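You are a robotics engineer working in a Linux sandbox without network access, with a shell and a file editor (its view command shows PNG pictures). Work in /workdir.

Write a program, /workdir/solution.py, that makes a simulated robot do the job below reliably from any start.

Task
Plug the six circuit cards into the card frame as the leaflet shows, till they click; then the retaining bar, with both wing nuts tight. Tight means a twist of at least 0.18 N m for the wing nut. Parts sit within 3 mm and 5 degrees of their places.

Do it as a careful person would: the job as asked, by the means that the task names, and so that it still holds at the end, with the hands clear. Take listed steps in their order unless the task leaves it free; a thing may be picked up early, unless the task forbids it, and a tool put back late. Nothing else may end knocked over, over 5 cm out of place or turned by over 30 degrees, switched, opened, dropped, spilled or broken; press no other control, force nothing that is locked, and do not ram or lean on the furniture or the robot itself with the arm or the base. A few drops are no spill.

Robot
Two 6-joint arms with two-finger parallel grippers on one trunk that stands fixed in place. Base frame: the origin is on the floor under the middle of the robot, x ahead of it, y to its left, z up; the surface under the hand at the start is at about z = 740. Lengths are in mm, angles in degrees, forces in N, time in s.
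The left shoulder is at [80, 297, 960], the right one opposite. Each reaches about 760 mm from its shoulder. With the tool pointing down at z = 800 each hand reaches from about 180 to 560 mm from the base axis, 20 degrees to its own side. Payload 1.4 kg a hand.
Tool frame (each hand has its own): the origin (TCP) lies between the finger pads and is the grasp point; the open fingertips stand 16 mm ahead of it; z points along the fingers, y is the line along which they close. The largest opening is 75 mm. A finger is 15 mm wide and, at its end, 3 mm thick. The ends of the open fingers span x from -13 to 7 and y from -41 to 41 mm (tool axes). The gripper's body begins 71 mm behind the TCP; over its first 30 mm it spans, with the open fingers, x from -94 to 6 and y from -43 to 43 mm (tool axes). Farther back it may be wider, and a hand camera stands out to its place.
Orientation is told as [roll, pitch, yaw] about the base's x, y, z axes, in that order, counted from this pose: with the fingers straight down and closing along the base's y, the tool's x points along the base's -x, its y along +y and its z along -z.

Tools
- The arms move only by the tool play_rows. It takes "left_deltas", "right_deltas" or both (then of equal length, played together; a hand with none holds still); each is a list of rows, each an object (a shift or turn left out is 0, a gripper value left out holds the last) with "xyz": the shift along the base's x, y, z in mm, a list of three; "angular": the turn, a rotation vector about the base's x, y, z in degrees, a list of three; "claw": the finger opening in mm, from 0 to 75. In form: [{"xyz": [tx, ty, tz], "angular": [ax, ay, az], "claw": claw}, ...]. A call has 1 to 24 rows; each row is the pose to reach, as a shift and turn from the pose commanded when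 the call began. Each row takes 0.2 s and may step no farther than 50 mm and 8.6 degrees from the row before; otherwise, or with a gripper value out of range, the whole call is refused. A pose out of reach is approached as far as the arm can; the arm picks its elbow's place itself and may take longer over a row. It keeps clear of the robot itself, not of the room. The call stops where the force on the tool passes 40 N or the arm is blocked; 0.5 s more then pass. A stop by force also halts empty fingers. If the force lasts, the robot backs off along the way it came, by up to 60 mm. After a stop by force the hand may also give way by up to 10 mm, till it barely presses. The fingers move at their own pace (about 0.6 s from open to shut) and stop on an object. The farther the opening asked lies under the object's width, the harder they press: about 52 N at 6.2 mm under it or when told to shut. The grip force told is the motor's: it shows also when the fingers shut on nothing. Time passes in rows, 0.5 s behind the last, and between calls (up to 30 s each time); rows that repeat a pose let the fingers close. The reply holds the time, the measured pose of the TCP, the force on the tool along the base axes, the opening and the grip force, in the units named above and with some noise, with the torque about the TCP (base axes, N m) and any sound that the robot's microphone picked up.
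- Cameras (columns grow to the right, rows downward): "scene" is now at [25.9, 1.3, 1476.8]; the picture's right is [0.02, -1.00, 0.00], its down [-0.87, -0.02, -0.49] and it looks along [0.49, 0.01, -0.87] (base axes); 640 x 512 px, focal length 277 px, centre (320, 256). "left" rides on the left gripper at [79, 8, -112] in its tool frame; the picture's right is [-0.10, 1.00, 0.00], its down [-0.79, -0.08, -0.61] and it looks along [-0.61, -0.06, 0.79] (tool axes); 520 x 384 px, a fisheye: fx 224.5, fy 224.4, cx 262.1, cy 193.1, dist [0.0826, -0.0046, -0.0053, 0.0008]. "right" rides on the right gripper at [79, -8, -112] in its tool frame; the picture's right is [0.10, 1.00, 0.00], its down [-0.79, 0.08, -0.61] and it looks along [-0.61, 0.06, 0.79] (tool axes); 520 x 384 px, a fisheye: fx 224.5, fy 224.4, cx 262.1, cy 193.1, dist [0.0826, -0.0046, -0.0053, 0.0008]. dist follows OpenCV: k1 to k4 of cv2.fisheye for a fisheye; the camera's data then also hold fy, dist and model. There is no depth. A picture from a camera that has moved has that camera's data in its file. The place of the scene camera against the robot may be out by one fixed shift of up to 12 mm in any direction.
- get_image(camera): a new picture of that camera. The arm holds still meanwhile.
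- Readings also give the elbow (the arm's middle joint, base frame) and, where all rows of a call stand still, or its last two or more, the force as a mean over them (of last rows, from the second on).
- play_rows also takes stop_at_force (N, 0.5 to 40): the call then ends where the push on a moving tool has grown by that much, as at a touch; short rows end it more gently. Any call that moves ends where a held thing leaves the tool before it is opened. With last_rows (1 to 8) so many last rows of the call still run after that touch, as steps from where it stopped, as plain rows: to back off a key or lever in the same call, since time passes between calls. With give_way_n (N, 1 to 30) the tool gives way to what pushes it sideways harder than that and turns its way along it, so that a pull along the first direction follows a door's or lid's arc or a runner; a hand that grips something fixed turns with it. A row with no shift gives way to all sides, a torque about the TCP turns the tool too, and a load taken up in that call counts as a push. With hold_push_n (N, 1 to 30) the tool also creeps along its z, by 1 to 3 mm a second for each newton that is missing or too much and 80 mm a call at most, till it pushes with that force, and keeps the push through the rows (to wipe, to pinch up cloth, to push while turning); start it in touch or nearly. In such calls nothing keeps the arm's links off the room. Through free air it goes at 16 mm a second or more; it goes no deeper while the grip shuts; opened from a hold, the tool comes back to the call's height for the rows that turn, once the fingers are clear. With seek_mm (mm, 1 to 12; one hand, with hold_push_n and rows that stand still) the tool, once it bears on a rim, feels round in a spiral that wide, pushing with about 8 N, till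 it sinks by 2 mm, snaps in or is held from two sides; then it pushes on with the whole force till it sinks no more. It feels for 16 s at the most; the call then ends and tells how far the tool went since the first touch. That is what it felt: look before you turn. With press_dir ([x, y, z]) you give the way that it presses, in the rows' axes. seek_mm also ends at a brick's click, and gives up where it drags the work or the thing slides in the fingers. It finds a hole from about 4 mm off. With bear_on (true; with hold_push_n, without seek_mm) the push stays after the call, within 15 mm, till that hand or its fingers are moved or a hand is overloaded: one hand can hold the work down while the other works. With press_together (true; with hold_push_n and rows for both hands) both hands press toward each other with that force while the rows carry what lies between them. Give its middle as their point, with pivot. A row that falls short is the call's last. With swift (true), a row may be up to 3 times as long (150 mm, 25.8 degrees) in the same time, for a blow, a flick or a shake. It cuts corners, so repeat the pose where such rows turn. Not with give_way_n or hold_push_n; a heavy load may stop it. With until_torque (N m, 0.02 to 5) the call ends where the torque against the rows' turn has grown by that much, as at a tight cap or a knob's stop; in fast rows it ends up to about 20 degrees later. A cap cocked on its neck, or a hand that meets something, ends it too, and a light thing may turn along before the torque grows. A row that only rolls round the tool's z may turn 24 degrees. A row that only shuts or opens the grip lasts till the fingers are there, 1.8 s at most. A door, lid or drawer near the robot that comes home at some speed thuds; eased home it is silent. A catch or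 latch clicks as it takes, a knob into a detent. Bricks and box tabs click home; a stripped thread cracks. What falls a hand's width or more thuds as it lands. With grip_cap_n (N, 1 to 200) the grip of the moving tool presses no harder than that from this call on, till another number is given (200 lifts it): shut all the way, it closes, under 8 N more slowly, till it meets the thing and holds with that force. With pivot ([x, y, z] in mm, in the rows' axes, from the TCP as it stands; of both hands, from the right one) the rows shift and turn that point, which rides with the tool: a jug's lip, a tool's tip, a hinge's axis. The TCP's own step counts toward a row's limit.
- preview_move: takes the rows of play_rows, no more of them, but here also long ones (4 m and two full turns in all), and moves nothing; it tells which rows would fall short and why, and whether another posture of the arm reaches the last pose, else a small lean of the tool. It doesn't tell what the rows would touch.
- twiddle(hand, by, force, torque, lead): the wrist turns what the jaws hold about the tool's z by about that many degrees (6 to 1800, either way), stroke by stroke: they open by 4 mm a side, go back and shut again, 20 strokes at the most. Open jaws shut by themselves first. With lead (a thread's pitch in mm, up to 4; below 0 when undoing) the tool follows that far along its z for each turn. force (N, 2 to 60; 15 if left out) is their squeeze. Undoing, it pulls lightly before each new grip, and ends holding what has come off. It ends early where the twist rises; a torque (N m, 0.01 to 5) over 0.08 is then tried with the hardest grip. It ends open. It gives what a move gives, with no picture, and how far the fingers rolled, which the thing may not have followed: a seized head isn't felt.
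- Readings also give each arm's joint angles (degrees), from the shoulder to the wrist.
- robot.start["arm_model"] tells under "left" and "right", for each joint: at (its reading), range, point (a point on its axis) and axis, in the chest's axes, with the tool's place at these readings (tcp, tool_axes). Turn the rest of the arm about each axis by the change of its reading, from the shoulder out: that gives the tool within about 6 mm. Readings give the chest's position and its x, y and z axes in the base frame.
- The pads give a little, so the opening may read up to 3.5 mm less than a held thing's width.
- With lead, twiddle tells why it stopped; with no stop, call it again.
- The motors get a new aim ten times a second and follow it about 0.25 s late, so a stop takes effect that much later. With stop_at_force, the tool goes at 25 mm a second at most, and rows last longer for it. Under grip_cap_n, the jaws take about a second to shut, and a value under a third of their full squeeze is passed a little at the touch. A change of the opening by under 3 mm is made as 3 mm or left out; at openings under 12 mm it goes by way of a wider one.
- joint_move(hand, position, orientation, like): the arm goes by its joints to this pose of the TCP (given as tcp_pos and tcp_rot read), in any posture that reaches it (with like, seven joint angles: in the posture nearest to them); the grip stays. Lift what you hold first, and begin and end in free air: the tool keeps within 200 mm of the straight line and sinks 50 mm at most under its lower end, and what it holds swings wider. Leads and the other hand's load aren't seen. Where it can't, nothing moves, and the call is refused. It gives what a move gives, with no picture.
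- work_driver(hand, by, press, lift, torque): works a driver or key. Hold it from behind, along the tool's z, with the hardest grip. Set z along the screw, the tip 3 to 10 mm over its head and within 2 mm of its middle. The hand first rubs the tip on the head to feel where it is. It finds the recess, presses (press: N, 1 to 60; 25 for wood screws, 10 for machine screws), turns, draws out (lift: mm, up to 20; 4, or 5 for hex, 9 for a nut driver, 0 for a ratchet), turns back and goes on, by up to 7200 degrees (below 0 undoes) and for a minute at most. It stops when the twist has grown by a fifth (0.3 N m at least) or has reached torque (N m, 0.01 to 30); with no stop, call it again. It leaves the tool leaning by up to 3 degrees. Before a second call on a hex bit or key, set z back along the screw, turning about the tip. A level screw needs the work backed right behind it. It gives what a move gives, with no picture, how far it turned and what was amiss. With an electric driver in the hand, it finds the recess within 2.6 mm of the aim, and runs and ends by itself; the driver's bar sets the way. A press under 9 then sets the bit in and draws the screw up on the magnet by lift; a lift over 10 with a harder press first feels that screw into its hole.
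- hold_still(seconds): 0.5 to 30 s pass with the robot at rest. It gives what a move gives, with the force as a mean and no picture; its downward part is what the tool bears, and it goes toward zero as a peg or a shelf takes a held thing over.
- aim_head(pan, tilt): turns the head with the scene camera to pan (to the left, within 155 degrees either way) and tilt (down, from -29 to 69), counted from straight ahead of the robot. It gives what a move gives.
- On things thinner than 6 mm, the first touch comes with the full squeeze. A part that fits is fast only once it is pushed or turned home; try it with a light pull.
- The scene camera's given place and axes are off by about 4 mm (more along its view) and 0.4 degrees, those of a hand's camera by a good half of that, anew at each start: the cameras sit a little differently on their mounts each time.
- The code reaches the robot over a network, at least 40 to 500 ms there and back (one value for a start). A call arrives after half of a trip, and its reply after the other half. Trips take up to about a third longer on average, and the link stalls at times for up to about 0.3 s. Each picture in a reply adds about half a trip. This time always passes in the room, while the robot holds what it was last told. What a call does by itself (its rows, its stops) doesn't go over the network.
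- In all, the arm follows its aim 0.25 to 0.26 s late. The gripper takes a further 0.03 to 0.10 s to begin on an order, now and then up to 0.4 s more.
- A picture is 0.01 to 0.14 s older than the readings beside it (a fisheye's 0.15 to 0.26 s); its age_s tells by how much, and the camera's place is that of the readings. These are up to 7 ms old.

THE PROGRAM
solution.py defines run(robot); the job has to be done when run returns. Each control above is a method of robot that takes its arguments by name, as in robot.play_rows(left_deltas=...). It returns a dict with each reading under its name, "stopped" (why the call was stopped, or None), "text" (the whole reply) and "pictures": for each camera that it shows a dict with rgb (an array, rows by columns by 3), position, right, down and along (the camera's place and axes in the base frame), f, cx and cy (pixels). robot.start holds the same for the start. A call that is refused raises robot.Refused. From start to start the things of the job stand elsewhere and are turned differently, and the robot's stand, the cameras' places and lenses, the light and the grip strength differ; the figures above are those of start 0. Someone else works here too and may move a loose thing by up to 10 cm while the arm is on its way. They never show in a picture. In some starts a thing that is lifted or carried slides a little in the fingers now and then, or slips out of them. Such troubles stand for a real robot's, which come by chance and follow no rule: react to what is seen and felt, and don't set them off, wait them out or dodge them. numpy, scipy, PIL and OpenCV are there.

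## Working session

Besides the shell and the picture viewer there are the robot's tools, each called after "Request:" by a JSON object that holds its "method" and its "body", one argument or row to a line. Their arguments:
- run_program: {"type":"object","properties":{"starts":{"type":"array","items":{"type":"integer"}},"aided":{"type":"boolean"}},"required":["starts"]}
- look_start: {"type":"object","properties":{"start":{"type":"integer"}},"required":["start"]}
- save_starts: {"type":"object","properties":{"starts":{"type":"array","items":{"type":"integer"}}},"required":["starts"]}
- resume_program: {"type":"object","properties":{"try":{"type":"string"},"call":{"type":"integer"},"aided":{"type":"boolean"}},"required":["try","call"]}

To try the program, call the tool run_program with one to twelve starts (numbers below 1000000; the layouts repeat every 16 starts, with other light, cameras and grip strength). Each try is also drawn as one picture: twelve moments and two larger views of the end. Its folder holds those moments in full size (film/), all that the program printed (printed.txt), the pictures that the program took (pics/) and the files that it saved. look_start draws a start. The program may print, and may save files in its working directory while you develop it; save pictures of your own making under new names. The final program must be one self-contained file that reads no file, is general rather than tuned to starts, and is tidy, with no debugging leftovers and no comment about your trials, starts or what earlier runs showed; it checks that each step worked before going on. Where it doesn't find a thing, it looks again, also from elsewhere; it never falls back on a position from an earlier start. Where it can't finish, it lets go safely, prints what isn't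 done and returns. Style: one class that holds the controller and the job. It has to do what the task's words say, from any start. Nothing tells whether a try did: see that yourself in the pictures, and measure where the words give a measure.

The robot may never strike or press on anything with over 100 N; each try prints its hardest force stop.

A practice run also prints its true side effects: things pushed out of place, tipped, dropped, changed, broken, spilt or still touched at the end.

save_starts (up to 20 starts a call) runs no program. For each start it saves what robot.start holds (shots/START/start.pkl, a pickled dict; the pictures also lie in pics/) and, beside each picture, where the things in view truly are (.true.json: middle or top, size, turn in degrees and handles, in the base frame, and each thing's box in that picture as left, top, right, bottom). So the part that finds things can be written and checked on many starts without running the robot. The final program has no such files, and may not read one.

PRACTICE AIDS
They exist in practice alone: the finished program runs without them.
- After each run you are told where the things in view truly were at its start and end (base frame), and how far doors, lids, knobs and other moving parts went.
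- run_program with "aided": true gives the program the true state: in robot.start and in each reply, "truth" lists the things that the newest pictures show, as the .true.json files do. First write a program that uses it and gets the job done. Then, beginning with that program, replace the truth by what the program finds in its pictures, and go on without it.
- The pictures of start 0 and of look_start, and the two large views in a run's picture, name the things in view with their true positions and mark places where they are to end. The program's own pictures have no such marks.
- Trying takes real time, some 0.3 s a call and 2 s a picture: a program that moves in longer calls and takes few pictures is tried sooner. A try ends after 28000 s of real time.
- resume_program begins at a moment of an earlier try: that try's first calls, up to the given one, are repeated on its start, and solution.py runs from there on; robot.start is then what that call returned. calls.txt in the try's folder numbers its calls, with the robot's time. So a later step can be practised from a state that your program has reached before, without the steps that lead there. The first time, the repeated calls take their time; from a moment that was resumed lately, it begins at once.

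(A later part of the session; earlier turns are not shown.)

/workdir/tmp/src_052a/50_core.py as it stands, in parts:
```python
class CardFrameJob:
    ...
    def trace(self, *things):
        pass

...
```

```bash
cd /workdir && cat src/76_screw.py src/74_nuts.py
```

```text
    # -------------------------------------------------------------- working at the studs

    def on_stud(self, x, height, heading, lean):
        """The tool's pose round a nut that is at this height on a stud."""
        wings = carry(self.where('frame'), np.add((x, 0, height), NUT_WINGS))
        return pinch(wings, heading, lean, 7.5) @ pose((0.8, 0, 0))

    def reaches(self, x):
        """For each hand and lean, how awkward the hand is at a stud of the full frame, by heading."""
        frame, reaches = self.where('frame'), {}
        blocks = self.obstacles(but=NUTS) + [block(frame, (-128, 128), (-9, 9), (0, NUT_SEAT)),
                                             block(frame, (-96, 96), (-38, 38), (0, CARD_HOME + CARD_TOP))]
        for hand, lean in product(SIDE, range(0, 46, 5)):
            turns = wrap(HEADINGS - bearing_of(hand, carry(frame, (x, 0, 0))))
            costs = np.abs(turns) / 120 + lean / 20 + [
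                awkwardness(hand, self.on_stud(x, NUT_SEAT, heading, lean), 22, NUT_OPENING, blocks)
                for heading in HEADINGS]
            if costs.min() < IMPOSSIBLE:
                reaches[hand, lean] = costs
        return reaches

    def stroke_plan(self, reaches):
        """The hand, lean, first heading and sweep of the best strokes at a stud."""
        plans = [Bag(cost=costs[np.arange(k - sweep // 10, k + 1)].max() + 3 * (sweep == 90) + self.whim(),
                     hand=hand, lean=lean, first=HEADINGS[k], sweep=sweep)
                 for ((hand, lean), costs), sweep, k in product(reaches.items(), (90, 180), range(len(HEADINGS)))]
        return min(plans, key=lambda plan: plan.cost, default=Bag(cost=IMPOSSIBLE))

    def draw_frame(self, x, way, length):
        """Draw the frame a little way by one post, half lifting it so that it slides easily."""
        reaches = self.reaches(x)
        if not reaches:
            return
        (hand, lean), costs = min(reaches.items(), key=lambda reach: reach[1].min())

        def wanted():
            return self.on_stud(x, POST_TOP - 24, HEADINGS[costs.argmin()], lean)

        self.grip(hand, NUT_OPENING)
        self.travel(hand, raised(wanted(), 45))
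        self.look(hand)
        self.home_in(hand, wanted, lambda: self.look(hand), [(0, 0, 10)], (2.0, 3.0), 20)
        self.grip(hand, 0)
        start, force = self.tool(hand), 3 * way + (0, 0, 10)
        self.press(hand, force)
        for lead in range(16, 90, 3):
            self.follow(hand, [arm_joints(hand, shifted(start, lead * way))], [force])
            self.trace('drawn', lead, self.tool(hand)[:3, 3] - start[:3, 3], self.reply.get(hand + '_contact_force'))
            if (self.tool(hand) - start)[:3, 3] @ way > length or self.arms[hand].adrift:
                break
        moved = (self.tool(hand) - start)[:3, 3] * (1, 1, 0)
        self.follow(hand, [arm_joints(hand, shifted(start, moved))] * 5, np.linspace(force, 0, 5))
        self.grip(hand, NUT_OPENING)
        self.glide(hand, raised(self.arms[hand].goal, 45), 8)
        self.relocate('frame', shifted(self.where('frame'), moved))
        self.inspect(hand, 'frame')

    def bring_studs_in_reach(self):
        """If no hand can work well at a stud, draw it toward the middle of the bench, by the post that leads."""
        def worst():
            return max((self.stroke_plan(self.reaches(x)).cost, x) for x in STUDS)

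        home, (cost, x) = self.where('frame'), worst()
        goal = home[:3, 3] + FRAME_DRAW * unit((BENCH_MIDDLE - carry(home, (x, 0, 0))) * (1, 1, 0))
        for _ in range(3):
            frame = self.where('frame')
            way, length = unit(goal - frame[:3, 3]), norm(goal - frame[:3, 3])
            self.trace('stud', x, cost, length, gap(home, frame))
            if length < 4 or (cost < 8 and gap(home, frame)[0] < FRAME_DRAW + 12):
                return
            self.draw_frame(-x if np.sign(x) * way @ frame[:3, 0] < -0.7 else x, way, length)
            cost = worst()[0]

    def twist(self, hand):
        """The clockwise torque about the vertical, by the reading and by how far the joints trail."""
        arm = self.arms[hand]
        jacobian = arm_jacobian(hand, arm.joints)
        jacobian[:3] = np.degrees(jacobian[:3]) / 1000
        lag = np.degrees(jacobian.T / JOINT_STIFFNESS[:, None])
        likely = np.diag(np.square([1.5, 1.5, 2.0, 0.04, 0.04, 0.6]))
        noise = np.diag(np.square([0.15, 0.4, 0.5, 0.5, 0.25, 0.2]))
        wrench = likely @ lag.T @ np.linalg.solve(lag @ likely @ lag.T + noise, arm.target - arm.joints)
        self.trace('twist', -wrench[5], arm.torque[2], arm.opening)
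        return (arm.torque[2] - wrench[5]) / 2

    def watch_nut(self, hand, name):
        """Look at a nut on a stud and correct its turn; returns the height at which it shows."""
        nut, view = self.parts[name], self.look(hand)
        found = self.refit(view, name, [0.5, 0.5, 1.0, 0.5, 0.5, 4], (4, 3))
        if found.quality < nut.good_quality:
            turns = [flat(0, 0, 0, turn) for turn in range(-75, 91, 15) if turn]
            other = self.refit(view, name, [0.5, 0.5, 1.5, 0.5, 0.5, 90], (4, 3), turns)
            found = other if other.quality > found.quality + 0.06 else found
        self.trace('nut', found, found.pose[:3, 3], nut.pose[2, 3], yaw_of(self.where('frame') @ found.pose))
        turn = yaw_of(inv(nut.pose) @ found.pose)
        if abs(turn) > 6:
            nut.pose = nut.pose @ flat(0, 0, 0, turn)
        return found.pose[2, 3]

    def screw(self, name, x, plan):
        """Turn a nut down its stud, gripping it by the wing tips or the hub; says whether it ends tight."""
        hand, nut = plan.hand, self.parts[name]
        heading, twists, total = plan.first, [0.05], 0.0

        def tool(heading):
            return self.on_stud(x, nut.pose[2, 3], heading, plan.lean)

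        def start():
            return min(plan.first + 8 - (plan.first + 8 - yaw_of(self.where(name))) % 90, plan.first + 2)

        def by_tips():
            return abs(wrap(start() - yaw_of(self.where(name)), 180)) > 45

        def swing(start, end, step, height):
            headings = np.linspace(start, end, int(abs(end - start) / step) + 2)[1:]
            self.follow(hand, [arm_joints(hand, raised(tool(h), height)) for h in headings])

        self.grip(hand, NUT_OPENING)
        self.travel(hand, raised(tool(heading), 22))
        self.watch_nut(hand, name)
        while total < 3600:
            if total >= self.limit: self.glide(hand, raised(self.arms[hand].goal, 22), 8); return True  # DEV
            if start() - heading > 30:
                swing(heading, start() - 15, 8, 6)
            self.home_in(hand, lambda: tool(start()), lambda: by_tips() and self.watch_nut(hand, name),
                         [(0, -15, 9), (0, 15, 9)], (2.3, 2.0), 5)
            heading, end = start(), plan.first - (plan.sweep if by_tips() else 90)
            width = self.grip(hand, 0)
            self.trace('GRIP', by_tips(), width, heading - plan.first, total, step_of(inv(tool(heading)) @ self.tool(hand)))
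            if width < 8:
                self.grip(hand, NUT_OPENING)
                raise LookupError(f'the {name} is not on its stud')
            before, extra = self.tool(hand), 0.0
            while heading > end + 1 and extra < TIGHT:
                free_run = (nut.pose[2, 3] - NUT_SEAT - 0.2) / PITCH * 360 + yaw_of(self.tool(hand) @ inv(before))
                step = min(heading - end, max(free_run, 20) if extra < 0.09 else 5)
                swing(heading, heading - step, 7, -1.5)
                heading -= step
                twists.append(self.twist(hand))
                extra = twists[-1] - np.median(twists)
            turn = wrap(yaw_of(self.tool(hand) @ inv(before)) + 90) - 90
            total -= turn
            nut.pose = nut.pose @ flat(0, 0, max(turn * PITCH / 360, NUT_SEAT - nut.pose[2, 3]), turn)
            self.grip(hand, NUT_OPENING)
            if extra >= TIGHT and self.watch_nut(hand, name) < NUT_SEAT + 1.8:
                self.trace('TIGHT', total, extra)
                self.glide(hand, raised(self.arms[hand].goal, 22), 8)
                return True
        self.glide(hand, raised(self.arms[hand].goal, 22), 8)
        raise RuntimeError(f'the {name} does not get tight')

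    def fasten(self, name):
        """Bring a wing nut a step nearer to its stud, or screw it on; says whether it is tight."""
        x = STUDS[NUTS.index(name)]
        nut, reaches = self.parts[name], self.reaches(x)
        plan = self.stroke_plan(reaches)
        self.trace('plan', plan)
        if plan.cost >= IMPOSSIBLE:
            raise RuntimeError('a stud is out of reach')
        if nut.on != 'frame':
            move = self.next_move(name, reaches)
            self.trace('MOVE', move.hand, move.to_goal, move.cost, move.target[:3, 3], tilt_of(move.target), arm_joints(move.hand, self.where(name) @ move.grip).round())
            if not move.to_goal:
                self.lay_aside(name, move, 25)
                return False
            if nut.on not in SIDE:
                self.take(move.hand, name, move.grip, 25)

            def place(height):
                return flat(*carry(self.where('frame'), (x, 0, height)), yaw_of(move.target @ nut.pose))

            self.thread(name, place, [(0, 0, 0)])
            self.let_go(name, 'frame', place(NUT_LOOSE))
        return self.screw(name, x, plan)

    # -------------------------------------------------------------- finding and standing the nuts

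    def nut_places(self, view, middle, half):
        """Places round `middle` where a picture shows something like a lying or standing nut."""
        camera, bare = self.camera(view), Bag(**{**vars(view.beyond), 'free': view.beyond.free.copy()})
        for name in LANDMARKS:
            solids = [s for s in self.bodies[name] if s.edges and s.colour != 'wood'] + self.load_of(name)
            if name != 'clamp board':
                hide(bare, solids, inv(camera) @ self.where(name), 2)
        rests = [rest for rest in nut_rests() if round(tilt_of(rest)) in (0, 90) and rest[2, 3] < 9]
        places = likely_places(bare, camera, model_of(nut_solids(), 1.3), rests,
                               np.r_[middle[:2], TABLE + 14], half)
        self.trace('places', [(round(s, 2), p[:2].round()) for s, p in places[:4]])
        known = [self.where(name)[:2, 3] for name in NUTS if name in self.parts]
        return [(score, place) for score, place in places
                if score > 0.17 and self.front < place[0] < self.back - 50 and place[1] > self.side
                and all(norm(place[:2] - other) > 22 for other in known)]

    def study(self, name, place):
        """Make out from two sides how a nut lies at a place; says whether one is there."""
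        hand, support = nearest_hand(place), self.nearest_board(place)
        spot, views, blanks = carry(inv(self.where(support)), place) * (1, 1, 0), [], 0
        self.grip(hand, NUT_OPENING)
        for turn in (-45, 45, 90, -90, 0):
            place = carry(self.where(support), spot)
            lookout = self.vantage(hand, place, bearing_of(hand, place) + turn, 805)
            if lookout is None or len(views) == 2 or blanks == 2:
                continue
            self.travel(hand, lookout)
            self.parts.pop(name, None)
            view = self.look(hand)
            places = self.nut_places(view, carry(self.where(support), spot), 45)
            if not places:
                blanks += 1
                continue
            if not views:
                spot = carry(inv(self.where(support)), places[0][1]) * (1, 1, 0)
            views.append((view.beyond, inv(self.where(support)) @ self.camera(view)))
        if not views:
            return False
        score, found = best_rest(views, model_of(nut_solids(), 1.3), nut_rests(), spot)
        self.trace('study', name, score, found, tilt_of(found.pose), found.pose[:3, 3])
        if score < 0.23 or found.quality < 0.48:
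            return False
        self.parts[name] = nut_part(support, levelled(found.pose))
        return True

    def find_nut(self, name, near):
        """Search near a place, then round the clamp board, then round the other things.

        The other nut is noted too if it shows, so that the hands keep clear of it.
        """
        rounds = [[('clamp board', (0, y, 0)) for y in (-125, 0, 115)],
                  [('frame', (x, y, 0)) for x, y in ((-150, 0), (0, 110), (150, 0), (0, -110))],
                  [('card board', (0, y, 0)) for y in (-125, 115)]]
        if near is not None:
            if self.study(name, near):
                return
            mark = min(LANDMARKS, key=lambda mark: norm(self.where(mark)[:2, 3] - near[:2]))
            rounds.insert(0, [(mark, carry(inv(self.where(mark)), near) * (1, 1, 0))])
        for lookouts in rounds:
            places, tried = [], []
            for mark, spot in lookouts:
                view = self.inspect(nearest_hand(carry(self.where(mark), spot)), mark, 0, 900, spot)
                places += [(score, mark, carry(inv(self.where(mark)), place))
                           for score, place in self.nut_places(view, carry(self.where(mark), spot), 200)]
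            for score, mark, spot in sorted(places, key=lambda place: -place[0]):
                place = carry(self.where(mark), spot)
                missing = [nut for nut in (name, *NUTS) if nut not in self.parts and (nut == name or score > 0.27)]
                if missing and len(tried) < 5 and all(norm(place - other) > 25 for other in tried):
                    tried.append(place)
                    self.study(missing[0], place)
            if name in self.parts:
                return
        raise RuntimeError(f'the {name} is not to be seen')

    def rough_move(self, name):
        """Any grip at all on a nut whose wing tips are out of reach, and a free place to lay it."""
        nut, where, blocks = self.parts[name], self.where(name), self.obstacles(but=[name])
        body, grips = skin(nut.solids, 2), []
        middle = carry(where, body.mean(0))
        hand = nearest_hand(middle)
        for yaw, lean, aside in product(HEADINGS, range(-35, 46, 5), (-4, 0, 4)):
            tool = aim(middle, yaw, lean) @ pose((aside, 0, 4 - FINGERTIP))
            room = min(self.room(hand, tool), self.room(hand, raised(tool, 25)))
            if room < 1 or not self.in_sight(hand, tool, middle):
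                continue
            tool = lowest_clear(hand, gripper_skin(hand, NUT_OPENING), tool, blocks)
            if tool is not None:
                hold = purchase(inv(tool) @ where, [body])
                grips.append((max(5 - room, 0) / 4 - 10 * hold + self.whim(), inv(where) @ tool))
        nut.axis, nut.widths = None, (3, 36)
        for cost, grip in sorted(grips, key=lambda grip: grip[0])[:5]:
            plan = self.set_down_plan(name, hand, grip, tilt_of(where))
            if plan:
                return Bag(cost=cost, hand=hand, grip=grip, target=plan[1], to_goal=False)
        raise RuntimeError(f'the {name} lies out of reach')

    def next_move(self, name, reaches):
        """What to do with a nut that is bound for a stud.

        It goes there at once if a hand can hold it upright over the stud. Otherwise it is stood
        where a hand can take it so, stood anywhere, or laid ready for being stood up.
        """
        def upright(grip):
            return lean_for(squared(inv(grip), 0), 0)

        def onto_stud(hand, grip):
            miss, lean = upright(grip)
            costs = reaches.get((hand, lean))
            if miss < 6 and costs is not None and costs.min() < 8:
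                return costs.min(), aim((0, 0, 0), HEADINGS[costs.argmin()], lean)

        def fits(where):
            return any(onto_stud(hand, grip) for hand, lean in reaches
                       for _, grip in self.end_grips(hand, name, where, [lean]))

        def ready(hand, where):
            return any(upright(grip)[0] < 17 for _, grip in self.end_grips(hand, name, where, (-35, -30, 40, 45)))

        if self.parts[name].axis is None:
            raise LookupError(f'it is not known how the {name} lies')
        return self.best_move(
            name, onto_stud,
            lambda hand, grip: self.set_down_plan(name, hand, grip, 0, fits),
            lambda hand, grip: self.set_down_plan(name, hand, grip, 0),
            lambda hand, grip: self.set_down_plan(name, hand, grip, 90, lambda where: ready(hand, where)),
        ) or self.rough_move(name)
```

```bash
cd /workdir && sed -n 1040,1190p runs/051_start201/trace.txt | grep -v "sight\|PIC\|refit\|follow\|track" | cut -c1-150 | head -90; sed -i '/# TMP/d' src/20_vision.py
```

```text
564 1201s miss [[ 0.03 0.07 -0.53] [ 0. 0.03 -0.4 ]] [ 0.02 -0.24 0.2 -0.19 0.02 -0.06]
565 1201s nut q0.67 n176 [117.59 0.01 117.46] 116.90 154.22
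565 1201s miss [[-0.1 0.36 -0.41] [-0.12 0.33 -0.28]] [ 0.02 -0.24 0.2 -0.19 0.02 -0.06]
566 1202s GRIP True 30.80 1.12 2158.86 [-0.59 -0.38 0.13 -0.06 0.01 -0.08]
567 1204s twist 0.20 0.22 30.80
568 1205s twist 0.24 0.19 30.80
569 1206s twist 0.29 0.22 30.80
570 1207s twist 0.29 0.21 30.80
571 1208s twist 0.33 0.28 30.80
572 1209s twist 0.46 0.34 30.80
573 1210s twist 0.44 0.41 30.80
574 1211s twist 0.51 0.40 30.80
575 1212s twist 0.42 0.35 30.50
576 1213s twist 0.26 0.22 30.20
577 1214s twist -0.15 -0.29 19.20
578 1215s twist -0.02 0.00 2.40
579 1217s twist 0.24 0.18 2.40
580 1218s twist 0.29 0.22 2.50
581 1219s twist 0.36 0.26 2.50
582 1220s twist 0.40 0.27 2.70
583 1221s twist 0.45 0.32 2.70
584 1222s twist 0.46 0.34 2.80
585 1223s twist 0.49 0.35 2.90
586 1224s twist 0.47 0.38 3.60
587 1225s twist 0.48 0.41 4.10
588 1226s twist 0.48 0.35 4.60
589 1227s twist 0.47 0.38 5.00
590 1228s twist 0.50 0.36 5.50
591 1230s STOPPED stopped in row 2 (left hand): the held thing left the tool; the commanded pose is now the measured one
591 1230s TEXT stopped in row 2 (left hand): the held thing left the tool; the commanded pose is now the measured one
591 1230s cut
591 1230s twist 0.15 0.03 0.00
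593 1232s twist -0.03 0.03 0.00
596 1241s miss [[-0.15 0.52 -0.86] [-0.23 0.37 -0.73]] [ 0.08 -0.17 0.03 -0.09 0.03 -0.24]
597 1241s nut q0.67 n177 [117.72 -0.12 117.22] 116.90 -70.96
597 1241s miss [[ 7.88 6.08 -0.87] [-7.99 -6.73 -0.74]] [ 0.08 -0.17 0.03 -0.09 0.03 -0.24]
598 1245s miss [[-1.4 0.35 -0.32] [-1.39 0.35 -0.2 ]] [-0.1 0.08 -0.17 -0.1 -0.11 -0.09]
599 1245s nut q0.59 n160 [117.9 -0.12 117.01] 116.90 -69.11
599 1245s miss [[-1.23 0.04 -0.09] [-1.33 0. -0.01]] [-0.1 0.08 -0.17 -0.1 -0.11 -0.09]
600 1247s GRIP True 30.90 -41.07 2341.51 [ 1.25 0.22 0.55 -0.15 0.07 -0.2 ]
601 1248s twist 0.56 0.44 30.70
602 1249s twist 0.37 0.35 30.40
603 1250s twist 0.16 0.17 30.00
604 1252s twist -0.25 -0.11 2.70
605 1253s twist 0.24 0.17 2.40
606 1254s twist 0.30 0.29 2.70
607 1256s twist 0.37 0.37 4.30
608 1257s twist 0.35 0.30 4.80
609 1258s twist 0.38 0.30 5.00
610 1260s STOPPED stopped in row 2 (left hand): the held thing left the tool; the commanded pose is now the measured one
610 1260s TEXT stopped in row 2 (left hand): the held thing left the tool; the commanded pose is now the measured one
610 1260s cut
610 1260s twist 0.09 0.03 0.00
612 1262s twist 0.01 0.03 0.00
615 1271s miss [[-1.25 1.11 -0.95] [-1.26 1.1 -0.71]] [ 0.14 -0.18 0. -0.29 0.08 0.11]
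616 1271s nut q0.66 n177 [117.85 -0.05 117.4 ] 116.90 112.80
616 1271s miss [[ 6.2 6.98 -1.31] [-7.89 -5.22 -1.06]] [ 0.14 -0.18 0. -0.29 0.08 0.11]
617 1275s miss [[-0.25 -1.04 0.97] [-0.3 -1.06 0.79]] [-0. 0.2 -0.07 0.08 0.33 -0.09]
618 1275s nut q0.71 n160 [117.99 -0.38 117.2 ] 116.90 114.40
618 1275s miss [[-0.28 -0.99 1.39] [-0.33 -1.02 1.18]] [-0. 0.2 -0.07 0.08 0.33 -0.09]
619 1277s GRIP True 30.80 -37.21 2481.57 [ 0.46 0.25 -1.51 0.08 -0.11 -0.01]
620 1278s twist 0.55 0.55 30.80
621 1279s twist 0.51 0.41 30.70
622 1280s twist 0.36 0.33 30.20
623 1281s twist 0.12 0.01 29.70
624 1283s twist -0.29 -0.12 2.50
625 1284s twist 0.22 0.17 2.50
626 1286s twist 0.43 0.28 2.90
627 1287s twist 0.42 0.31 3.40
628 1288s twist 0.41 0.31 3.60
629 1289s twist 0.37 0.32 4.10
630 1290s twist 0.33 0.29 4.50
631 1291s STOPPED stopped in row 4 (left hand): the held thing left the tool; the commanded pose is now the measured one
631 1291s TEXT stopped in row 4 (left hand): the held thing left the tool; the commanded pose is now the measured one
631 1291s cut
631 1291s twist 0.10 -0.03 0.00
633 1293s twist -0.01 0.03 0.00
636 1303s miss [[-1.23 0.76 -1.17] [-1.25 0.72 -0.9 ]] [ 0.07 -0.25 0.06 -0.32 0.07 -0.03]
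637 1303s nut q0.64 n177 [117.82 -0.15 117.42] 116.90 -62.19
637 1303s miss [[ 5.09 5.81 -1.68] [-6.67 -5.33 -1.38]] [ 0.07 -0.25 0.06 -0.32 0.07 -0.03]
638 1307s miss [[-1.89 -0.52 -1.43] [-1.87 -0.51 -1.22]] [-0.2 -0.29 0.04 -0.26 0.02 -0.15]
639 1307s nut q0.66 n160 [118. -0.45 117.1 ] 116.90 -61.45
639 1307s miss [[-1.93 -0.8 -1.02] [-1.93 -0.8 -0.85]] [-0.2 -0.29 0.04 -0.26 0.02 -0.15]
640 1309s GRIP True 30.90 -32.21 2625.43 [ 1.8 0.14 0.93 -0.24 0.35 0.1 ]
641 1310s twist 0.49 0.46 30.90
642 1311s twist 0.54 0.43 30.90
643 1312s twist 0.58 0.50 30.90
644 1313s twist 0.37 0.34 30.50
645 1314s twist 0.21 0.20 30.20
646 1316s twist -0.37 -0.12 12.00
```

```bash
cd /workdir && cat src/55_move.py src/65_hold.py
```

```text
    # -------------------------------------------------------------- moving

    def play(self, hand, aims, **options):
        """Send joint aims as rows; returns the last reply."""
        arm = self.arms[hand]
        poses = [arm.command]
        for joints in aims:
            start, goal = poses[-1], arm_pose(hand, np.clip(joints, JOINT_LOW - 1, JOINT_HIGH + 1))
            count = int(max(np.divide(gap(start, goal), (48, 8.2)))) + 1
            poses += [between(start, goal, (k + 1) / count) for k in range(count)]
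        heard = ''
        for first in range(1, len(poses), 24):
            batch, origin = poses[first:first + 24], arm.command
            rows = [{'xyz': (p[:3, 3] - origin[:3, 3]).tolist(),
                     'angular': vec_of(p[:3, :3] @ origin[:3, :3].T).tolist()} for p in batch]
            reply = self.call('play_rows', **{hand + '_deltas': rows}, **options)
            heard += reply['text']
            arm.command = batch[-1]
            if reply['stopped'] or 'short by' in reply['text']:
                self.trace('cut')
                self.halted(hand)
                break
        for name, part in self.riders(hand).items():
            if arm.opening < part.widths[0] - 0.5:
                raise LookupError(f'the {name} has slipped')
        return Bag(stopped=reply['stopped'], clicked='snap' in heard or 'click' in heard)

    def halted(self, hand):
        arm = self.arms[hand]
        arm.command, arm.goal, arm.adrift = arm.read, self.tool(hand), True

    def follow(self, hand, path, forces=None, **options):
        """Take the tool through true joint angles, leading each joint by its friction."""
        arm = self.arms[hand]
        if arm.adrift:
            self.anchor(hand)
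        last, aims = arm_joints(hand, arm.goal), []
        for k, joints in enumerate(path):
            arm.lead = np.clip(arm.lead + (joints - last) / 0.25, -1, 1)
            arm.target = joints - self.bias(hand, joints - self.state[STATE[hand][:6]])
            extra = 0 if forces is None else yielding(hand, joints, forces[k])
            aims.append(arm.target + JOINT_FRICTION * arm.lead - JOINT_DROOP + arm.trim + extra)
            last = joints
        arm.goal = arm_pose(hand, last)
        return self.play(hand, aims + aims[-1:], **options)

    def glide(self, hand, goal, step=6.0, **options):
        return self.follow(hand, straight(hand, self.arms[hand].goal, goal, step), **options)

    def press(self, hand, force, start=(0, 0, 0), rows=4):
        """Stay in place and let the push go from `start` to `force`."""
        joints = arm_joints(hand, self.arms[hand].goal)
        return self.follow(hand, [joints] * rows, np.linspace(start, force, rows + 1)[1:])

    def retrim(self, hand):
        """After a move through free air: allow next time for what the joints fell short."""
        arm = self.arms[hand]
        if not arm.adrift:
            arm.trim = np.clip(arm.trim + 0.35 * (arm.target - arm.joints), -3, 3)

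    def grip(self, hand, opening, squeeze=200):
        if self.call('play_rows', **{hand + '_deltas': [{'claw': float(opening)}]}, grip_cap_n=squeeze)['stopped']:
            self.halted(hand)
        return self.arms[hand].opening

    def obstacles(self, but=()):
        frame = self.where('frame')
        blocks = [block(pose(), (-500, 1500), (-1500, 1500), (0, TABLE)),
                  block(frame, (-128, 128), (-62, 61), (0, 31)),
                  block(frame, (-95, 95), (-34, 34), (0, SOCKET_TOP))] + self.walls
        blocks += [block(frame, (-95, 95), (34 * s, 43 * s), (0, GUIDE_TOP)) for s in (-1, 1)]
        for x in STUDS:
            blocks += [block(frame, (x - 6, x + 6), (-6, 6), (0, POST_TOP)),
                       block(frame, (x - 3, x + 3), (-3, 3), (0, STUD_TOP))]
        for name in LANDMARKS[1:]:
            blocks += blocks_of(self.bodies[name], self.where(name))
        for name, part in self.parts.items():
            if part.on not in SIDE and name not in but:
                blocks += blocks_of(part.solids, self.where(name))
        return blocks

    def outline(self, hand):
        """Points on the gripper and on what it holds."""
        load = self.load_of(hand)
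        points = gripper_skin(hand, self.arms[hand].opening)
        return np.vstack([points, skin(load, 6)]) if load else points

    def route(self, hand, start, goal):
        """Joint angles from one pose to another that keep as clear of everything as may be."""
        points, blocks = self.outline(hand), self.obstacles()
        ends = [(end, clearance(hand, points, end, blocks) - 1) for end in (start, goal)]

        def stopover(end, rise, drift):
            for share in np.linspace(1, 0, 11):
                trial = shifted(end, (*drift, share * rise))
                if room_left(hand, trial) > 2:
                    return arm_joints(hand, trial)
            return arm_joints(hand, end)

        def rate(stops, enough):
            path, worst = [], 0.0
            for joints, far in zip(stops, stops[1:]):
                while norm(far - joints) > 1e-6 and worst > enough:
                    here = arm_pose(hand, joints)
                    room = clearance(hand, points, here, blocks)
                    wanted = min([22] + [free + 0.3 * gap(here, end)[0] for end, free in ends])
                    worst = min(worst, room - wanted)
                    speed = gap(here, arm_pose(hand, joints + 0.01 * unit(far - joints)))
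                    step = np.clip(0.8 * room, 7, 36)
                    stride = 0.01 / max(np.divide(speed, (step, min(0.4 * step, 7.5))))
                    joints = joints + min(stride, 9, norm(far - joints)) * unit(far - joints)
                    path.append(joints)
            return worst, path

        first, last = arm_joints(hand, start), arm_joints(hand, goal)
        best = rate([first, last], -np.inf)
        for attempt in range(150):
            if best[0] > -0.5 - attempt / 12:
                break
            drifts = self.random.normal(0, np.clip(attempt - 3, 0, 40), (2, 2))
            rises = [30 * (attempt + 1)] * 2 if attempt < 4 else self.random.uniform(15, 170, 2)
            stops = [stopover(*choice) for choice in zip((start, goal), rises, drifts)]
            if attempt > 4 and attempt % 2:
                stops.insert(1, np.mean(stops, 0) - (0, *self.random.uniform(0, 25, 2), 0, 0, 0))
            best = max(best, rate([first, *stops, last], best[0]), key=lambda way: way[0])
        self.trace('route', best[0], attempt, len(best[1]))
        if best[0] < -17:
            raise RuntimeError(f'the {hand} arm finds no clear way')
        return best[1]

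    def travel(self, hand, goal):
        """Go round all obstacles to a pose in free air."""
        arm = self.arms[hand]
        if max(room_left(hand, goal), self.room(hand, goal)) < -1:
            raise RuntimeError('a place that the job needs is out of reach')
        if self.busy != hand:
            self.park()
        self.busy = hand
        for _ in range(3):
            arm.goal = self.tool(hand)
            path = [arm_joints(hand, arm.goal)] + self.route(hand, arm.goal, goal)
            ease = [path[-1] + share * (path[max(len(path) - 2, 0)] - path[-1]) for share in (0.4, 0.1, 0)]
            self.follow(hand, path[1:-1] + ease)
            if not arm.adrift:
                return self.retrim(hand)
        raise RuntimeError(f'the {hand} arm is held up on its way')

    def anchor(self, hand):
        """After a stop the robot's aim is unknown: give it a known one."""
        arm = self.arms[hand]
        here = raised(arm.read, 3)
        angles = Rotation.from_matrix(here[:3, :3] @ DOWN).as_euler('xyz', degrees=True)
        with suppress(RuntimeError):
            self.call('joint_move', hand=hand, position=here[:3, 3].tolist(),
                      orientation=angles.tolist(), like=np.insert(arm.joints, 2, 0).tolist())
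            arm.command = here
        arm.adrift, arm.trim = False, np.zeros(6)

    def park(self):
        if self.busy:
            self.travel(self.busy, parking(self.busy))
        self.busy = None

    def home_in(self, hand, wanted, look, work, within, height=12.0, tries=3):
        """Repeat one and the same approach till the camera shows the tool where it is wanted.

        `work` holds the points (tool frame) that matter, `within` the level and the upright
        miss that they may have. Returns whether they got there.
        """
        def there():
            miss = carry(self.tool(hand), work) - carry(wanted(), work)
            self.trace('miss', miss, self.arms[hand].target - self.arms[hand].joints)
            return norm(miss[:, :2], axis=1).max() < within[0] and np.abs(miss[:, 2]).max() < within[1]

        offset = inv(wanted()) @ run_in(hand, wanted(), np.mean(work, 0), height + 6)
        for _, repeat in product(range(tries), range(4)):
            goal = wanted()
            above = raised(goal, 0.6 * height)
            self.follow(hand, straight(hand, self.arms[hand].goal, goal @ offset, 14)
                        + straight(hand, goal @ offset, above, 6)[:-1] + straight(hand, above, goal, 3))
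            if self.arms[hand].adrift or gap(self.tool(hand), goal)[0] > 11:
                self.glide(hand, raised(self.tool(hand), 25))
                raise RuntimeError(f'something is in the way of the {hand} hand')
            self.retrim(hand)
            if repeat == 3 or there():
                look()
                if there():
                    return True
        return False

    # -------------------------------------------------------------- taking hold

    def locate(self, view, name, share=1.0):
        """Follow a resting part in a picture, where at least this share of its least quality shows."""
        part = self.parts[name]
        found = self.refit(view, name, part.at_rest)
        if found.quality < share * part.least_quality:
            raise LookupError(f'the {name} is not where it was')
        if found.quality > part.good_quality - 0.25:
            part.pose = found.pose

    def track(self, view, name, sure=True):
        """Follow a held part, which may slide or swing in the fingers."""
        part = self.parts[name]
        pads = inv(part.pose) @ pose((0, 0, 10))
        swings = [turned(np.eye(4), swing * pads[:3, 1], pads[:3, 3]) for swing in (-6, -3, 3, 6)]
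        tight = [0.5, 0.3, 0.3, 0.3, 0.4, 0.3] if sure else [1.5, 1, 1, 0.7, 1.5, 0.7]
        found = self.refit(view, name, spread_about(pads, tight), (3, 3), [] if sure else swings[1:3])
        if found.quality < part.good_quality:
            moved = self.refit(view, name, spread_about(pads, [3, 1, 3, 1, 5, 1]), (5, 3), swings)
            if moved.quality > found.quality + 0.02 * np.clip(gap(moved.pose, part.pose)[0], 3, 6):
                found = moved
        if found.quality > part.good_quality - 0.25:
            part.pose = found.pose

    def take(self, hand, name, grip, rise):
        """Grip a resting part, with the tool at `grip` in its frame, and lift it."""
        part, arm = self.parts[name], self.arms[hand]

        def wanted():
            return self.where(name) @ grip

        self.grip(hand, part.opening)
        self.travel(hand, raised(wanted(), 25))
        self.locate(self.look(hand), name)
        self.home_in(hand, wanted, lambda: self.locate(self.look(hand), name, 0.65), [(0, 0, 10)], part.leeway)
        if part.settle:
            self.glide(hand, raised(arm.goal, wanted()[2, 3] - self.tool(hand)[2, 3] - part.settle))
            self.grip(hand, 0, 6)
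            self.trace('width0', arm.opening)
        self.trace('at', step_of(inv(wanted()) @ self.tool(hand)))
        if arm.opening > part.widths[0]:
            self.grip(hand, 0, part.squeeze)
        self.trace('width', arm.opening)
        if not part.widths[0] < arm.opening < part.widths[1]:
            self.grip(hand, part.opening)
            self.glide(hand, raised(arm.goal, 25))
            raise LookupError(f'the {name} is not between the fingers')
        part.origin = Bag(support=part.on, pose=part.pose, grip=grip)
        self.attach(name, hand)
        part.pose = squared(part.pose, part.axis)
        before = part.pose  # DEV
        self.glide(hand, raised(arm.goal, rise), 6)
        self.unsettle(part.origin.support, 1.5, 0.5)
        self.track(self.look(hand), name, sure=False)
        self.trace('in hand', step_of(self.parts[name].pose @ inv(before)))

    def steer(self, name, place, points, within, height, mark='frame'):
        """Bring a held part to `place()`, judged by some of its points; says whether it got there."""
        part = self.parts[name]
        hand = part.on

        def wanted():
            return place() @ inv(part.pose)

        def above():
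            return raised(wanted(), height + (20 if room_left(hand, raised(wanted(), height + 20)) > 5 else 5))

        def look():
            view = self.look(hand)
            self.track(view, name)
            if mark and mark not in view.sighted and not self.regain(view, mark):
                self.inspect(hand, mark, height=980)
                self.travel(hand, above())

        self.travel(hand, above())
        look()
        return self.home_in(hand, wanted, look, carry(part.pose, points), within, height)

    def lower(self, name, place, step=3.0, push=(0, 0)):
        """Move a held part straight to a place, with a rising push; returns how far above it the part stays."""
        hand = self.parts[name].on
        path = straight(hand, self.arms[hand].goal, place @ inv(self.parts[name].pose), step)
        self.follow(hand, path, np.outer(np.linspace(*push, len(path)), (0, 0, -1)))
        self.trace('lowered', step_of(inv(place) @ self.where(name)), self.reply.get(hand + '_contact_force'))
        return self.where(name)[2, 3] - place[2, 3]

    def feel_in(self, name, place, points):
        """Lower a held part into a place; if it lands on the rim, wipe it to and fro till it drops in."""
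        way, lead = unit(np.cross(self.tool(self.parts[name].on)[:3, 1], (0, 0, 1))), 0

        def miss():
            return carry(self.where(name), points) - carry(place, points)

        def sunk():
            return miss()[:, 2].max() < 5.5

        self.lower(name, place, 2)
        for side in (1, -1):
            while not sunk() and side * lead < 15 and side * miss().mean(0) @ way < 3:
                lead += 3 * side
                self.lower(name, shifted(place, lead * way), 1.5)
        if lead and sunk():
            self.lower(name, place)
        return sunk()

    def thread(self, name, place, holes):
        """Bring a held part's holes down over the studs' tips."""
        hand = self.parts[name].on
        for attempt in range(4):
            aside = self.random.normal(0, 0.3 * attempt, 3) * (1, 1, 0)
            self.steer(name, lambda: shifted(place(STUD_TOP + 2.5), aside), holes, (1.0, 2), 10)
            if self.feel_in(name, shifted(place(STUD_TOP - 8.8), aside), holes):
                self.track(self.look(hand), name)
                miss = carry(inv(place(STUD_TOP)) @ self.where(name), holes) - holes
                self.trace('holes', miss)
                if miss[:, 2].max() < -3.3 and norm(miss[:, :2], axis=1).max() < 4.5:
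                    return
            self.glide(hand, raised(self.tool(hand), 20))
        raise RuntimeError(f'the {name} does not go over the stud')

    def let_go(self, name, support, where=None):
        part, hand = self.parts[name], self.parts[name].on
        self.attach(name, support, where)
        self.grip(hand, part.opening)
        self.glide(hand, raised(self.arms[hand].goal, 25), 8)

    def set_down(self, name, support, target, grip):
        """Put a part, held by `grip`, down so that it rests at `target` in its support's frame."""
        part = self.parts[name]
        tool = target @ inv(squared(inv(grip), part.axis))
        corners = np.vstack([solid.corners for solid in part.solids])

        def place(height):
            sunk = carry(target, corners)[:, 2].min() - carry(tool @ part.pose, corners)[:, 2].min()
            return self.where(support) @ raised(tool @ part.pose, sunk + height)

        self.steer(name, lambda: place(4), [(0, 0, 0)], (5, 1.5), 12, None)
        self.lower(name, place(-0.5), 2)
        self.let_go(name, support)
```

```bash
cd /workdir && sed -n 1160,1190p runs/051_start201/trace.txt | grep -v "sight\|PIC\|refit\|follow\|track" | cut -c1-150; grep -h "plan namespace" runs/051_start201/trace.txt | tail -2; echo; python3 - <<'EOF'
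import glob,re
for d in sorted(glob.glob('/workdir/runs/04[479]_*')+glob.glob('/workdir/runs/051*')):
    L=[l.split() for l in open(d+'/trace.txt')]
    tw=[];
    for l in L:
        if len(l)>2 and l[2]=='GRIP': tw=[]; g=l
        if len(l)>2 and l[2]=='twist': tw.append((round((float(l[3])+float(l[4]))/2,2),float(l[5])))
        if len(l)>2 and l[2]=='TIGHT':
            print(d[-3:],g[3][0],g[4][:4],l[3][:4],l[4],[t[0] for t in tw[-6:]],tw[-1][1])
EOF
```

```text
639 1307s miss [[-1.93 -0.8 -1.02] [-1.93 -0.8 -0.85]] [-0.2 -0.29 0.04 -0.26 0.02 -0.15]
640 1309s GRIP True 30.90 -32.21 2625.43 [ 1.8 0.14 0.93 -0.24 0.35 0.1 ]
641 1310s twist 0.49 0.46 30.90
642 1311s twist 0.54 0.43 30.90
643 1312s twist 0.58 0.50 30.90
644 1313s twist 0.37 0.34 30.50
645 1314s twist 0.21 0.20 30.20
646 1316s twist -0.37 -0.12 12.00
647 1317s twist 0.08 0.09 11.10
648 1319s twist 0.34 0.29 11.20
649 1320s twist 0.42 0.36 11.80
650 1321s twist 0.46 0.44 11.80
651 1322s twist 0.52 0.48 11.90
652 1323s twist 0.59 0.49 11.90
653 1324s twist 0.60 0.54 11.90
654 1325s twist 0.63 0.63 12.00
656 1326s nut q0.71 n161 [118.57 0.31 115.75] 116.90 85.80
656 1326s TIGHT 2766.36 0.38
657 1329s route 0.00 1 26
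659 1336s END wall 1532 cpu 64
426 882s plan namespace(cost=np.float64(0.7539246737295732), hand='left', lean=0, first=np.int64(60), sweep=180)
449 926s plan namespace(cost=np.float64(0.7542559415882626), hand='left', lean=0, first=np.int64(60), sweep=180)

112 T 30.9 2211 0.39 [0.21, 0.27, 0.32, 0.4, 0.4, 0.45] 30.6
112 T 30.9 2206 0.39 [0.19, 0.26, 0.31, 0.37, 0.38, 0.46] 30.9
113 T 30.9 2211 0.40 [0.39, 0.37, 0.37, 0.45] 30.9
113 T 30.8 2215 0.41 [0.27, 0.29, 0.35, 0.37, 0.41, 0.49] 30.8
114 T 31.0 2205 0.39 [0.34, 0.41, 0.45] 31.0
114 T 30.7 2201 0.36 [0.07, 0.12, 0.27, 0.36, 0.39, 0.42] 30.7
115 T 30.8 2206 0.37 [0.12, 0.27, 0.28, 0.37, 0.4, 0.45] 30.8
115 F 11.0 2229 0.36 [0.28, 0.43] 11.7
116 T 30.9 2202 0.37 [0.02, 0.09, 0.27, 0.3, 0.34, 0.41] 30.9
116 T 30.8 2206 0.37 [0.1, 0.2, 0.25, 0.3, 0.38, 0.42] 30.8
117 T 30.7 2206 0.35 [0.27, 0.24, 0.29, 0.33, 0.41, 0.42] 30.7
117 T 31.0 2206 0.35 [0.11, 0.22, 0.34, 0.33, 0.36, 0.41] 31.0
118 F 10.9 2225 0.37 [0.24, 0.38, 0.43] 11.7
118 T 30.8 2205 0.37 [0.29, 0.37, 0.43] 30.8
119 T 30.7 2206 0.43 [0.12, 0.24, 0.31, 0.35, 0.38, 0.48] 30.7
119 T 30.7 2211 0.44 [0.28, 0.32, 0.39, 0.43, 0.43, 0.54] 30.7
120 F 11.0 2231 0.36 [0.22, 0.34, 0.36, 0.43] 11.8
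120 T 30.8 2211 0.38 [0.21, 0.25, 0.3, 0.36, 0.4, 0.45] 30.8
121 F 11.0 2221 0.36 [0.28, 0.41] 11.9
121 T 30.8 2201 0.36 [0.18, 0.2, 0.27, 0.3, 0.32, 0.43] 30.8
122 T 30.7 2206 0.36 [0.08, 0.22, 0.29, 0.32, 0.38, 0.42] 30.7
122 T 30.9 2206 0.35 [0.11, 0.18, 0.3, 0.32, 0.34, 0.41] 30.9
123 T 30.9 2211 0.41 [0.26, 0.3, 0.34, 0.38, 0.41, 0.47] 30.6
124 T 30.8 2214 0.41 [0.31, 0.39, 0.36, 0.42, 0.52] 30.8
124 T 30.8 2205 0.36 [0.1, 0.24, 0.28, 0.3, 0.38, 0.41] 30.8
125 T 30.8 2210 0.40 [0.26, 0.26, 0.36, 0.35, 0.42, 0.48] 30.8
125 T 30.8 2202 0.38 [0.24, 0.33, 0.41, 0.48] 30.8
127 T 30.8 2206 0.40 [0.15, 0.29, 0.31, 0.35, 0.38, 0.49] 30.8
127 T 30.8 2206 0.40 [0.11, 0.26, 0.32, 0.36, 0.39, 0.46] 30.8
128 T 30.8 2206 0.36 [0.12, 0.28, 0.29, 0.34, 0.35, 0.44] 30.8
128 T 30.8 2206 0.37 [0.23, 0.27, 0.32, 0.33, 0.37, 0.43] 30.8
129 T 30.8 2206 0.36 [0.33, 0.4, 0.41] 30.8
129 T 30.8 2211 0.39 [0.17, 0.32, 0.37, 0.41, 0.47] 30.6
130 T 30.8 2201 0.37 [0.35, 0.43] 30.8
130 T 30.6 2202 0.35 [0.07, 0.12, 0.26, 0.29, 0.38, 0.42] 30.6
131 T 30.7 2206 0.39 [0.11, 0.3, 0.31, 0.35, 0.41, 0.46] 30.7
131 T 30.7 2207 0.37 [0.26, 0.28, 0.28, 0.36, 0.39, 0.44] 30.7
135 T 30.8 2206 0.41 [0.13, 0.26, 0.33, 0.36, 0.38, 0.47] 30.8
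135 T 31.0 2206 0.35 [0.07, 0.16, 0.32, 0.38, 0.43] 31.0
137 F 10.9 2230 0.37 [0.24, 0.37, 0.32, 0.43] 12.1
137 T 30.8 2211 0.41 [0.16, 0.34, 0.4, 0.45, 0.53] 30.8
165 T 30.8 2210 0.35 [0.29, 0.31, 0.38, 0.38, 0.45, 0.46] 30.8
165 T 30.8 2201 0.39 [0.27, 0.3, 0.38, 0.45] 30.8
171 T 30.7 2206 0.39 [0.11, 0.29, 0.3, 0.33, 0.39, 0.46] 30.7
171 T 30.8 2207 0.41 [0.21, 0.21, 0.26, 0.31, 0.27, 0.47] 30.8
176 T 30.8 2211 0.37 [0.24, 0.29, 0.32, 0.38, 0.39, 0.42] 30.8
176 T 30.8 2207 0.35 [0.23, 0.25, 0.3, 0.34, 0.4, 0.42] 30.8
177 T 30.8 2206 0.36 [0.33, 0.33, 0.42] 30.8
177 T 30.8 2216 0.41 [0.15, 0.3, 0.38, 0.38, 0.43, 0.51] 30.8
178 T 30.8 2202 0.37 [0.16, 0.24, 0.27, 0.27, 0.33, 0.43] 30.8
178 T 30.8 2201 0.41 [0.24, 0.23, 0.29, 0.35, 0.38, 0.48] 30.8
179 T 31.0 2206 0.36 [0.21, 0.2, 0.3, 0.29, 0.33, 0.41] 31.0
179 T 30.7 2206 0.42 [0.11, 0.29, 0.31, 0.35, 0.41, 0.5] 30.7
180 T 30.8 2206 0.37 [0.09, 0.23, 0.29, 0.34, 0.39, 0.41] 30.8
180 T 30.8 2205 0.37 [0.09, 0.24, 0.3, 0.31, 0.34, 0.42] 30.8
181 F 11.0 2223 0.39 [0.38, 0.4, 0.3, 0.39, 0.45] 11.6
181 T 30.8 2206 0.37 [0.27, 0.33, 0.31, 0.39, 0.42] 30.8
183 T 30.7 2206 0.38 [0.14, 0.29, 0.3, 0.39, 0.4, 0.44] 30.7
183 T 30.7 2207 0.41 [0.24, 0.21, 0.34, 0.35, 0.41, 0.47] 30.7
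187 T 30.8 2206 0.38 [0.11, 0.28, 0.33, 0.37, 0.4, 0.49] 30.8
187 F 11.1 2230 0.39 [0.39, 0.46] 11.9
188 T 30.7 2215 0.42 [0.32, 0.35, 0.39, 0.4, 0.53] 30.7
188 T 31.0 2206 0.38 [0.11, 0.23, 0.27, 0.34, 0.39, 0.43] 31.0
190 T 30.7 2206 0.36 [0.12, 0.24, 0.32, 0.35, 0.38, 0.44] 30.7
190 F 11.0 2235 0.42 [0.28, 0.42, 0.49] 11.9
191 T 30.8 2210 0.38 [0.22, 0.3, 0.33, 0.4, 0.43, 0.49] 30.8
191 T 30.8 2201 0.40 [0.07, 0.1, 0.25, 0.29, 0.36, 0.45] 30.8
193 T 30.9 2201 0.36 [0.33, 0.41] 30.9
193 T 30.7 2215 0.37 [0.15, 0.27, 0.4, 0.43, 0.45, 0.47] 30.7
195 T 30.8 2206 0.37 [0.13, 0.23, 0.3, 0.38, 0.4, 0.43] 30.8
195 T 31.0 2207 0.36 [0.24, 0.33, 0.35, 0.39, 0.4, 0.43] 31.0
196 T 30.8 2206 0.41 [0.11, 0.22, 0.29, 0.32, 0.36, 0.47] 30.8
196 T 30.8 2206 0.38 [0.14, 0.27, 0.33, 0.35, 0.41, 0.45] 30.8
198 F 11.0 2229 0.41 [0.33, 0.29, 0.35, 0.46] 11.8
198 T 30.7 2215 0.38 [0.32, 0.35, 0.4, 0.4, 0.47] 30.7
199 T 30.8 2206 0.41 [0.11, 0.28, 0.31, 0.35, 0.39, 0.46] 30.8
199 T 30.8 2201 0.36 [0.18, 0.23, 0.29, 0.36, 0.37, 0.43] 30.8
200 F 10.9 2235 0.39 [0.27, 0.26, 0.39, 0.41, 0.46] 11.8
200 T 30.8 2201 0.37 [0.15, 0.2, 0.21, 0.26, 0.32, 0.42] 30.8
201 F 11.1 2224 0.36 [0.25, 0.34, 0.46] 11.9
201 T 30.9 2766 0.38 [0.39, 0.45, 0.5, 0.54, 0.57, 0.63] 12.0
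202 T 30.7 2206 0.37 [0.12, 0.24, 0.29, 0.34, 0.39, 0.43] 30.7
202 T 30.7 2206 0.38 [0.1, 0.25, 0.3, 0.32, 0.35, 0.44] 30.7
205 T 30.8 2210 0.37 [0.15, 0.33, 0.41, 0.41, 0.46] 30.8
205 T 31.0 2207 0.35 [0.29, 0.27, 0.34, 0.34, 0.42] 30.8
206 T 30.7 2200 0.39 [0.08, 0.17, 0.32, 0.36, 0.41, 0.47] 30.7
206 F 11.1 2236 0.40 [0.32, 0.4, 0.47] 11.8
209 F 11.0 2235 0.44 [0.27, 0.38, 0.51] 11.8
209 T 30.8 2215 0.36 [0.24, 0.27, 0.38, 0.39, 0.42, 0.44] 30.8
```

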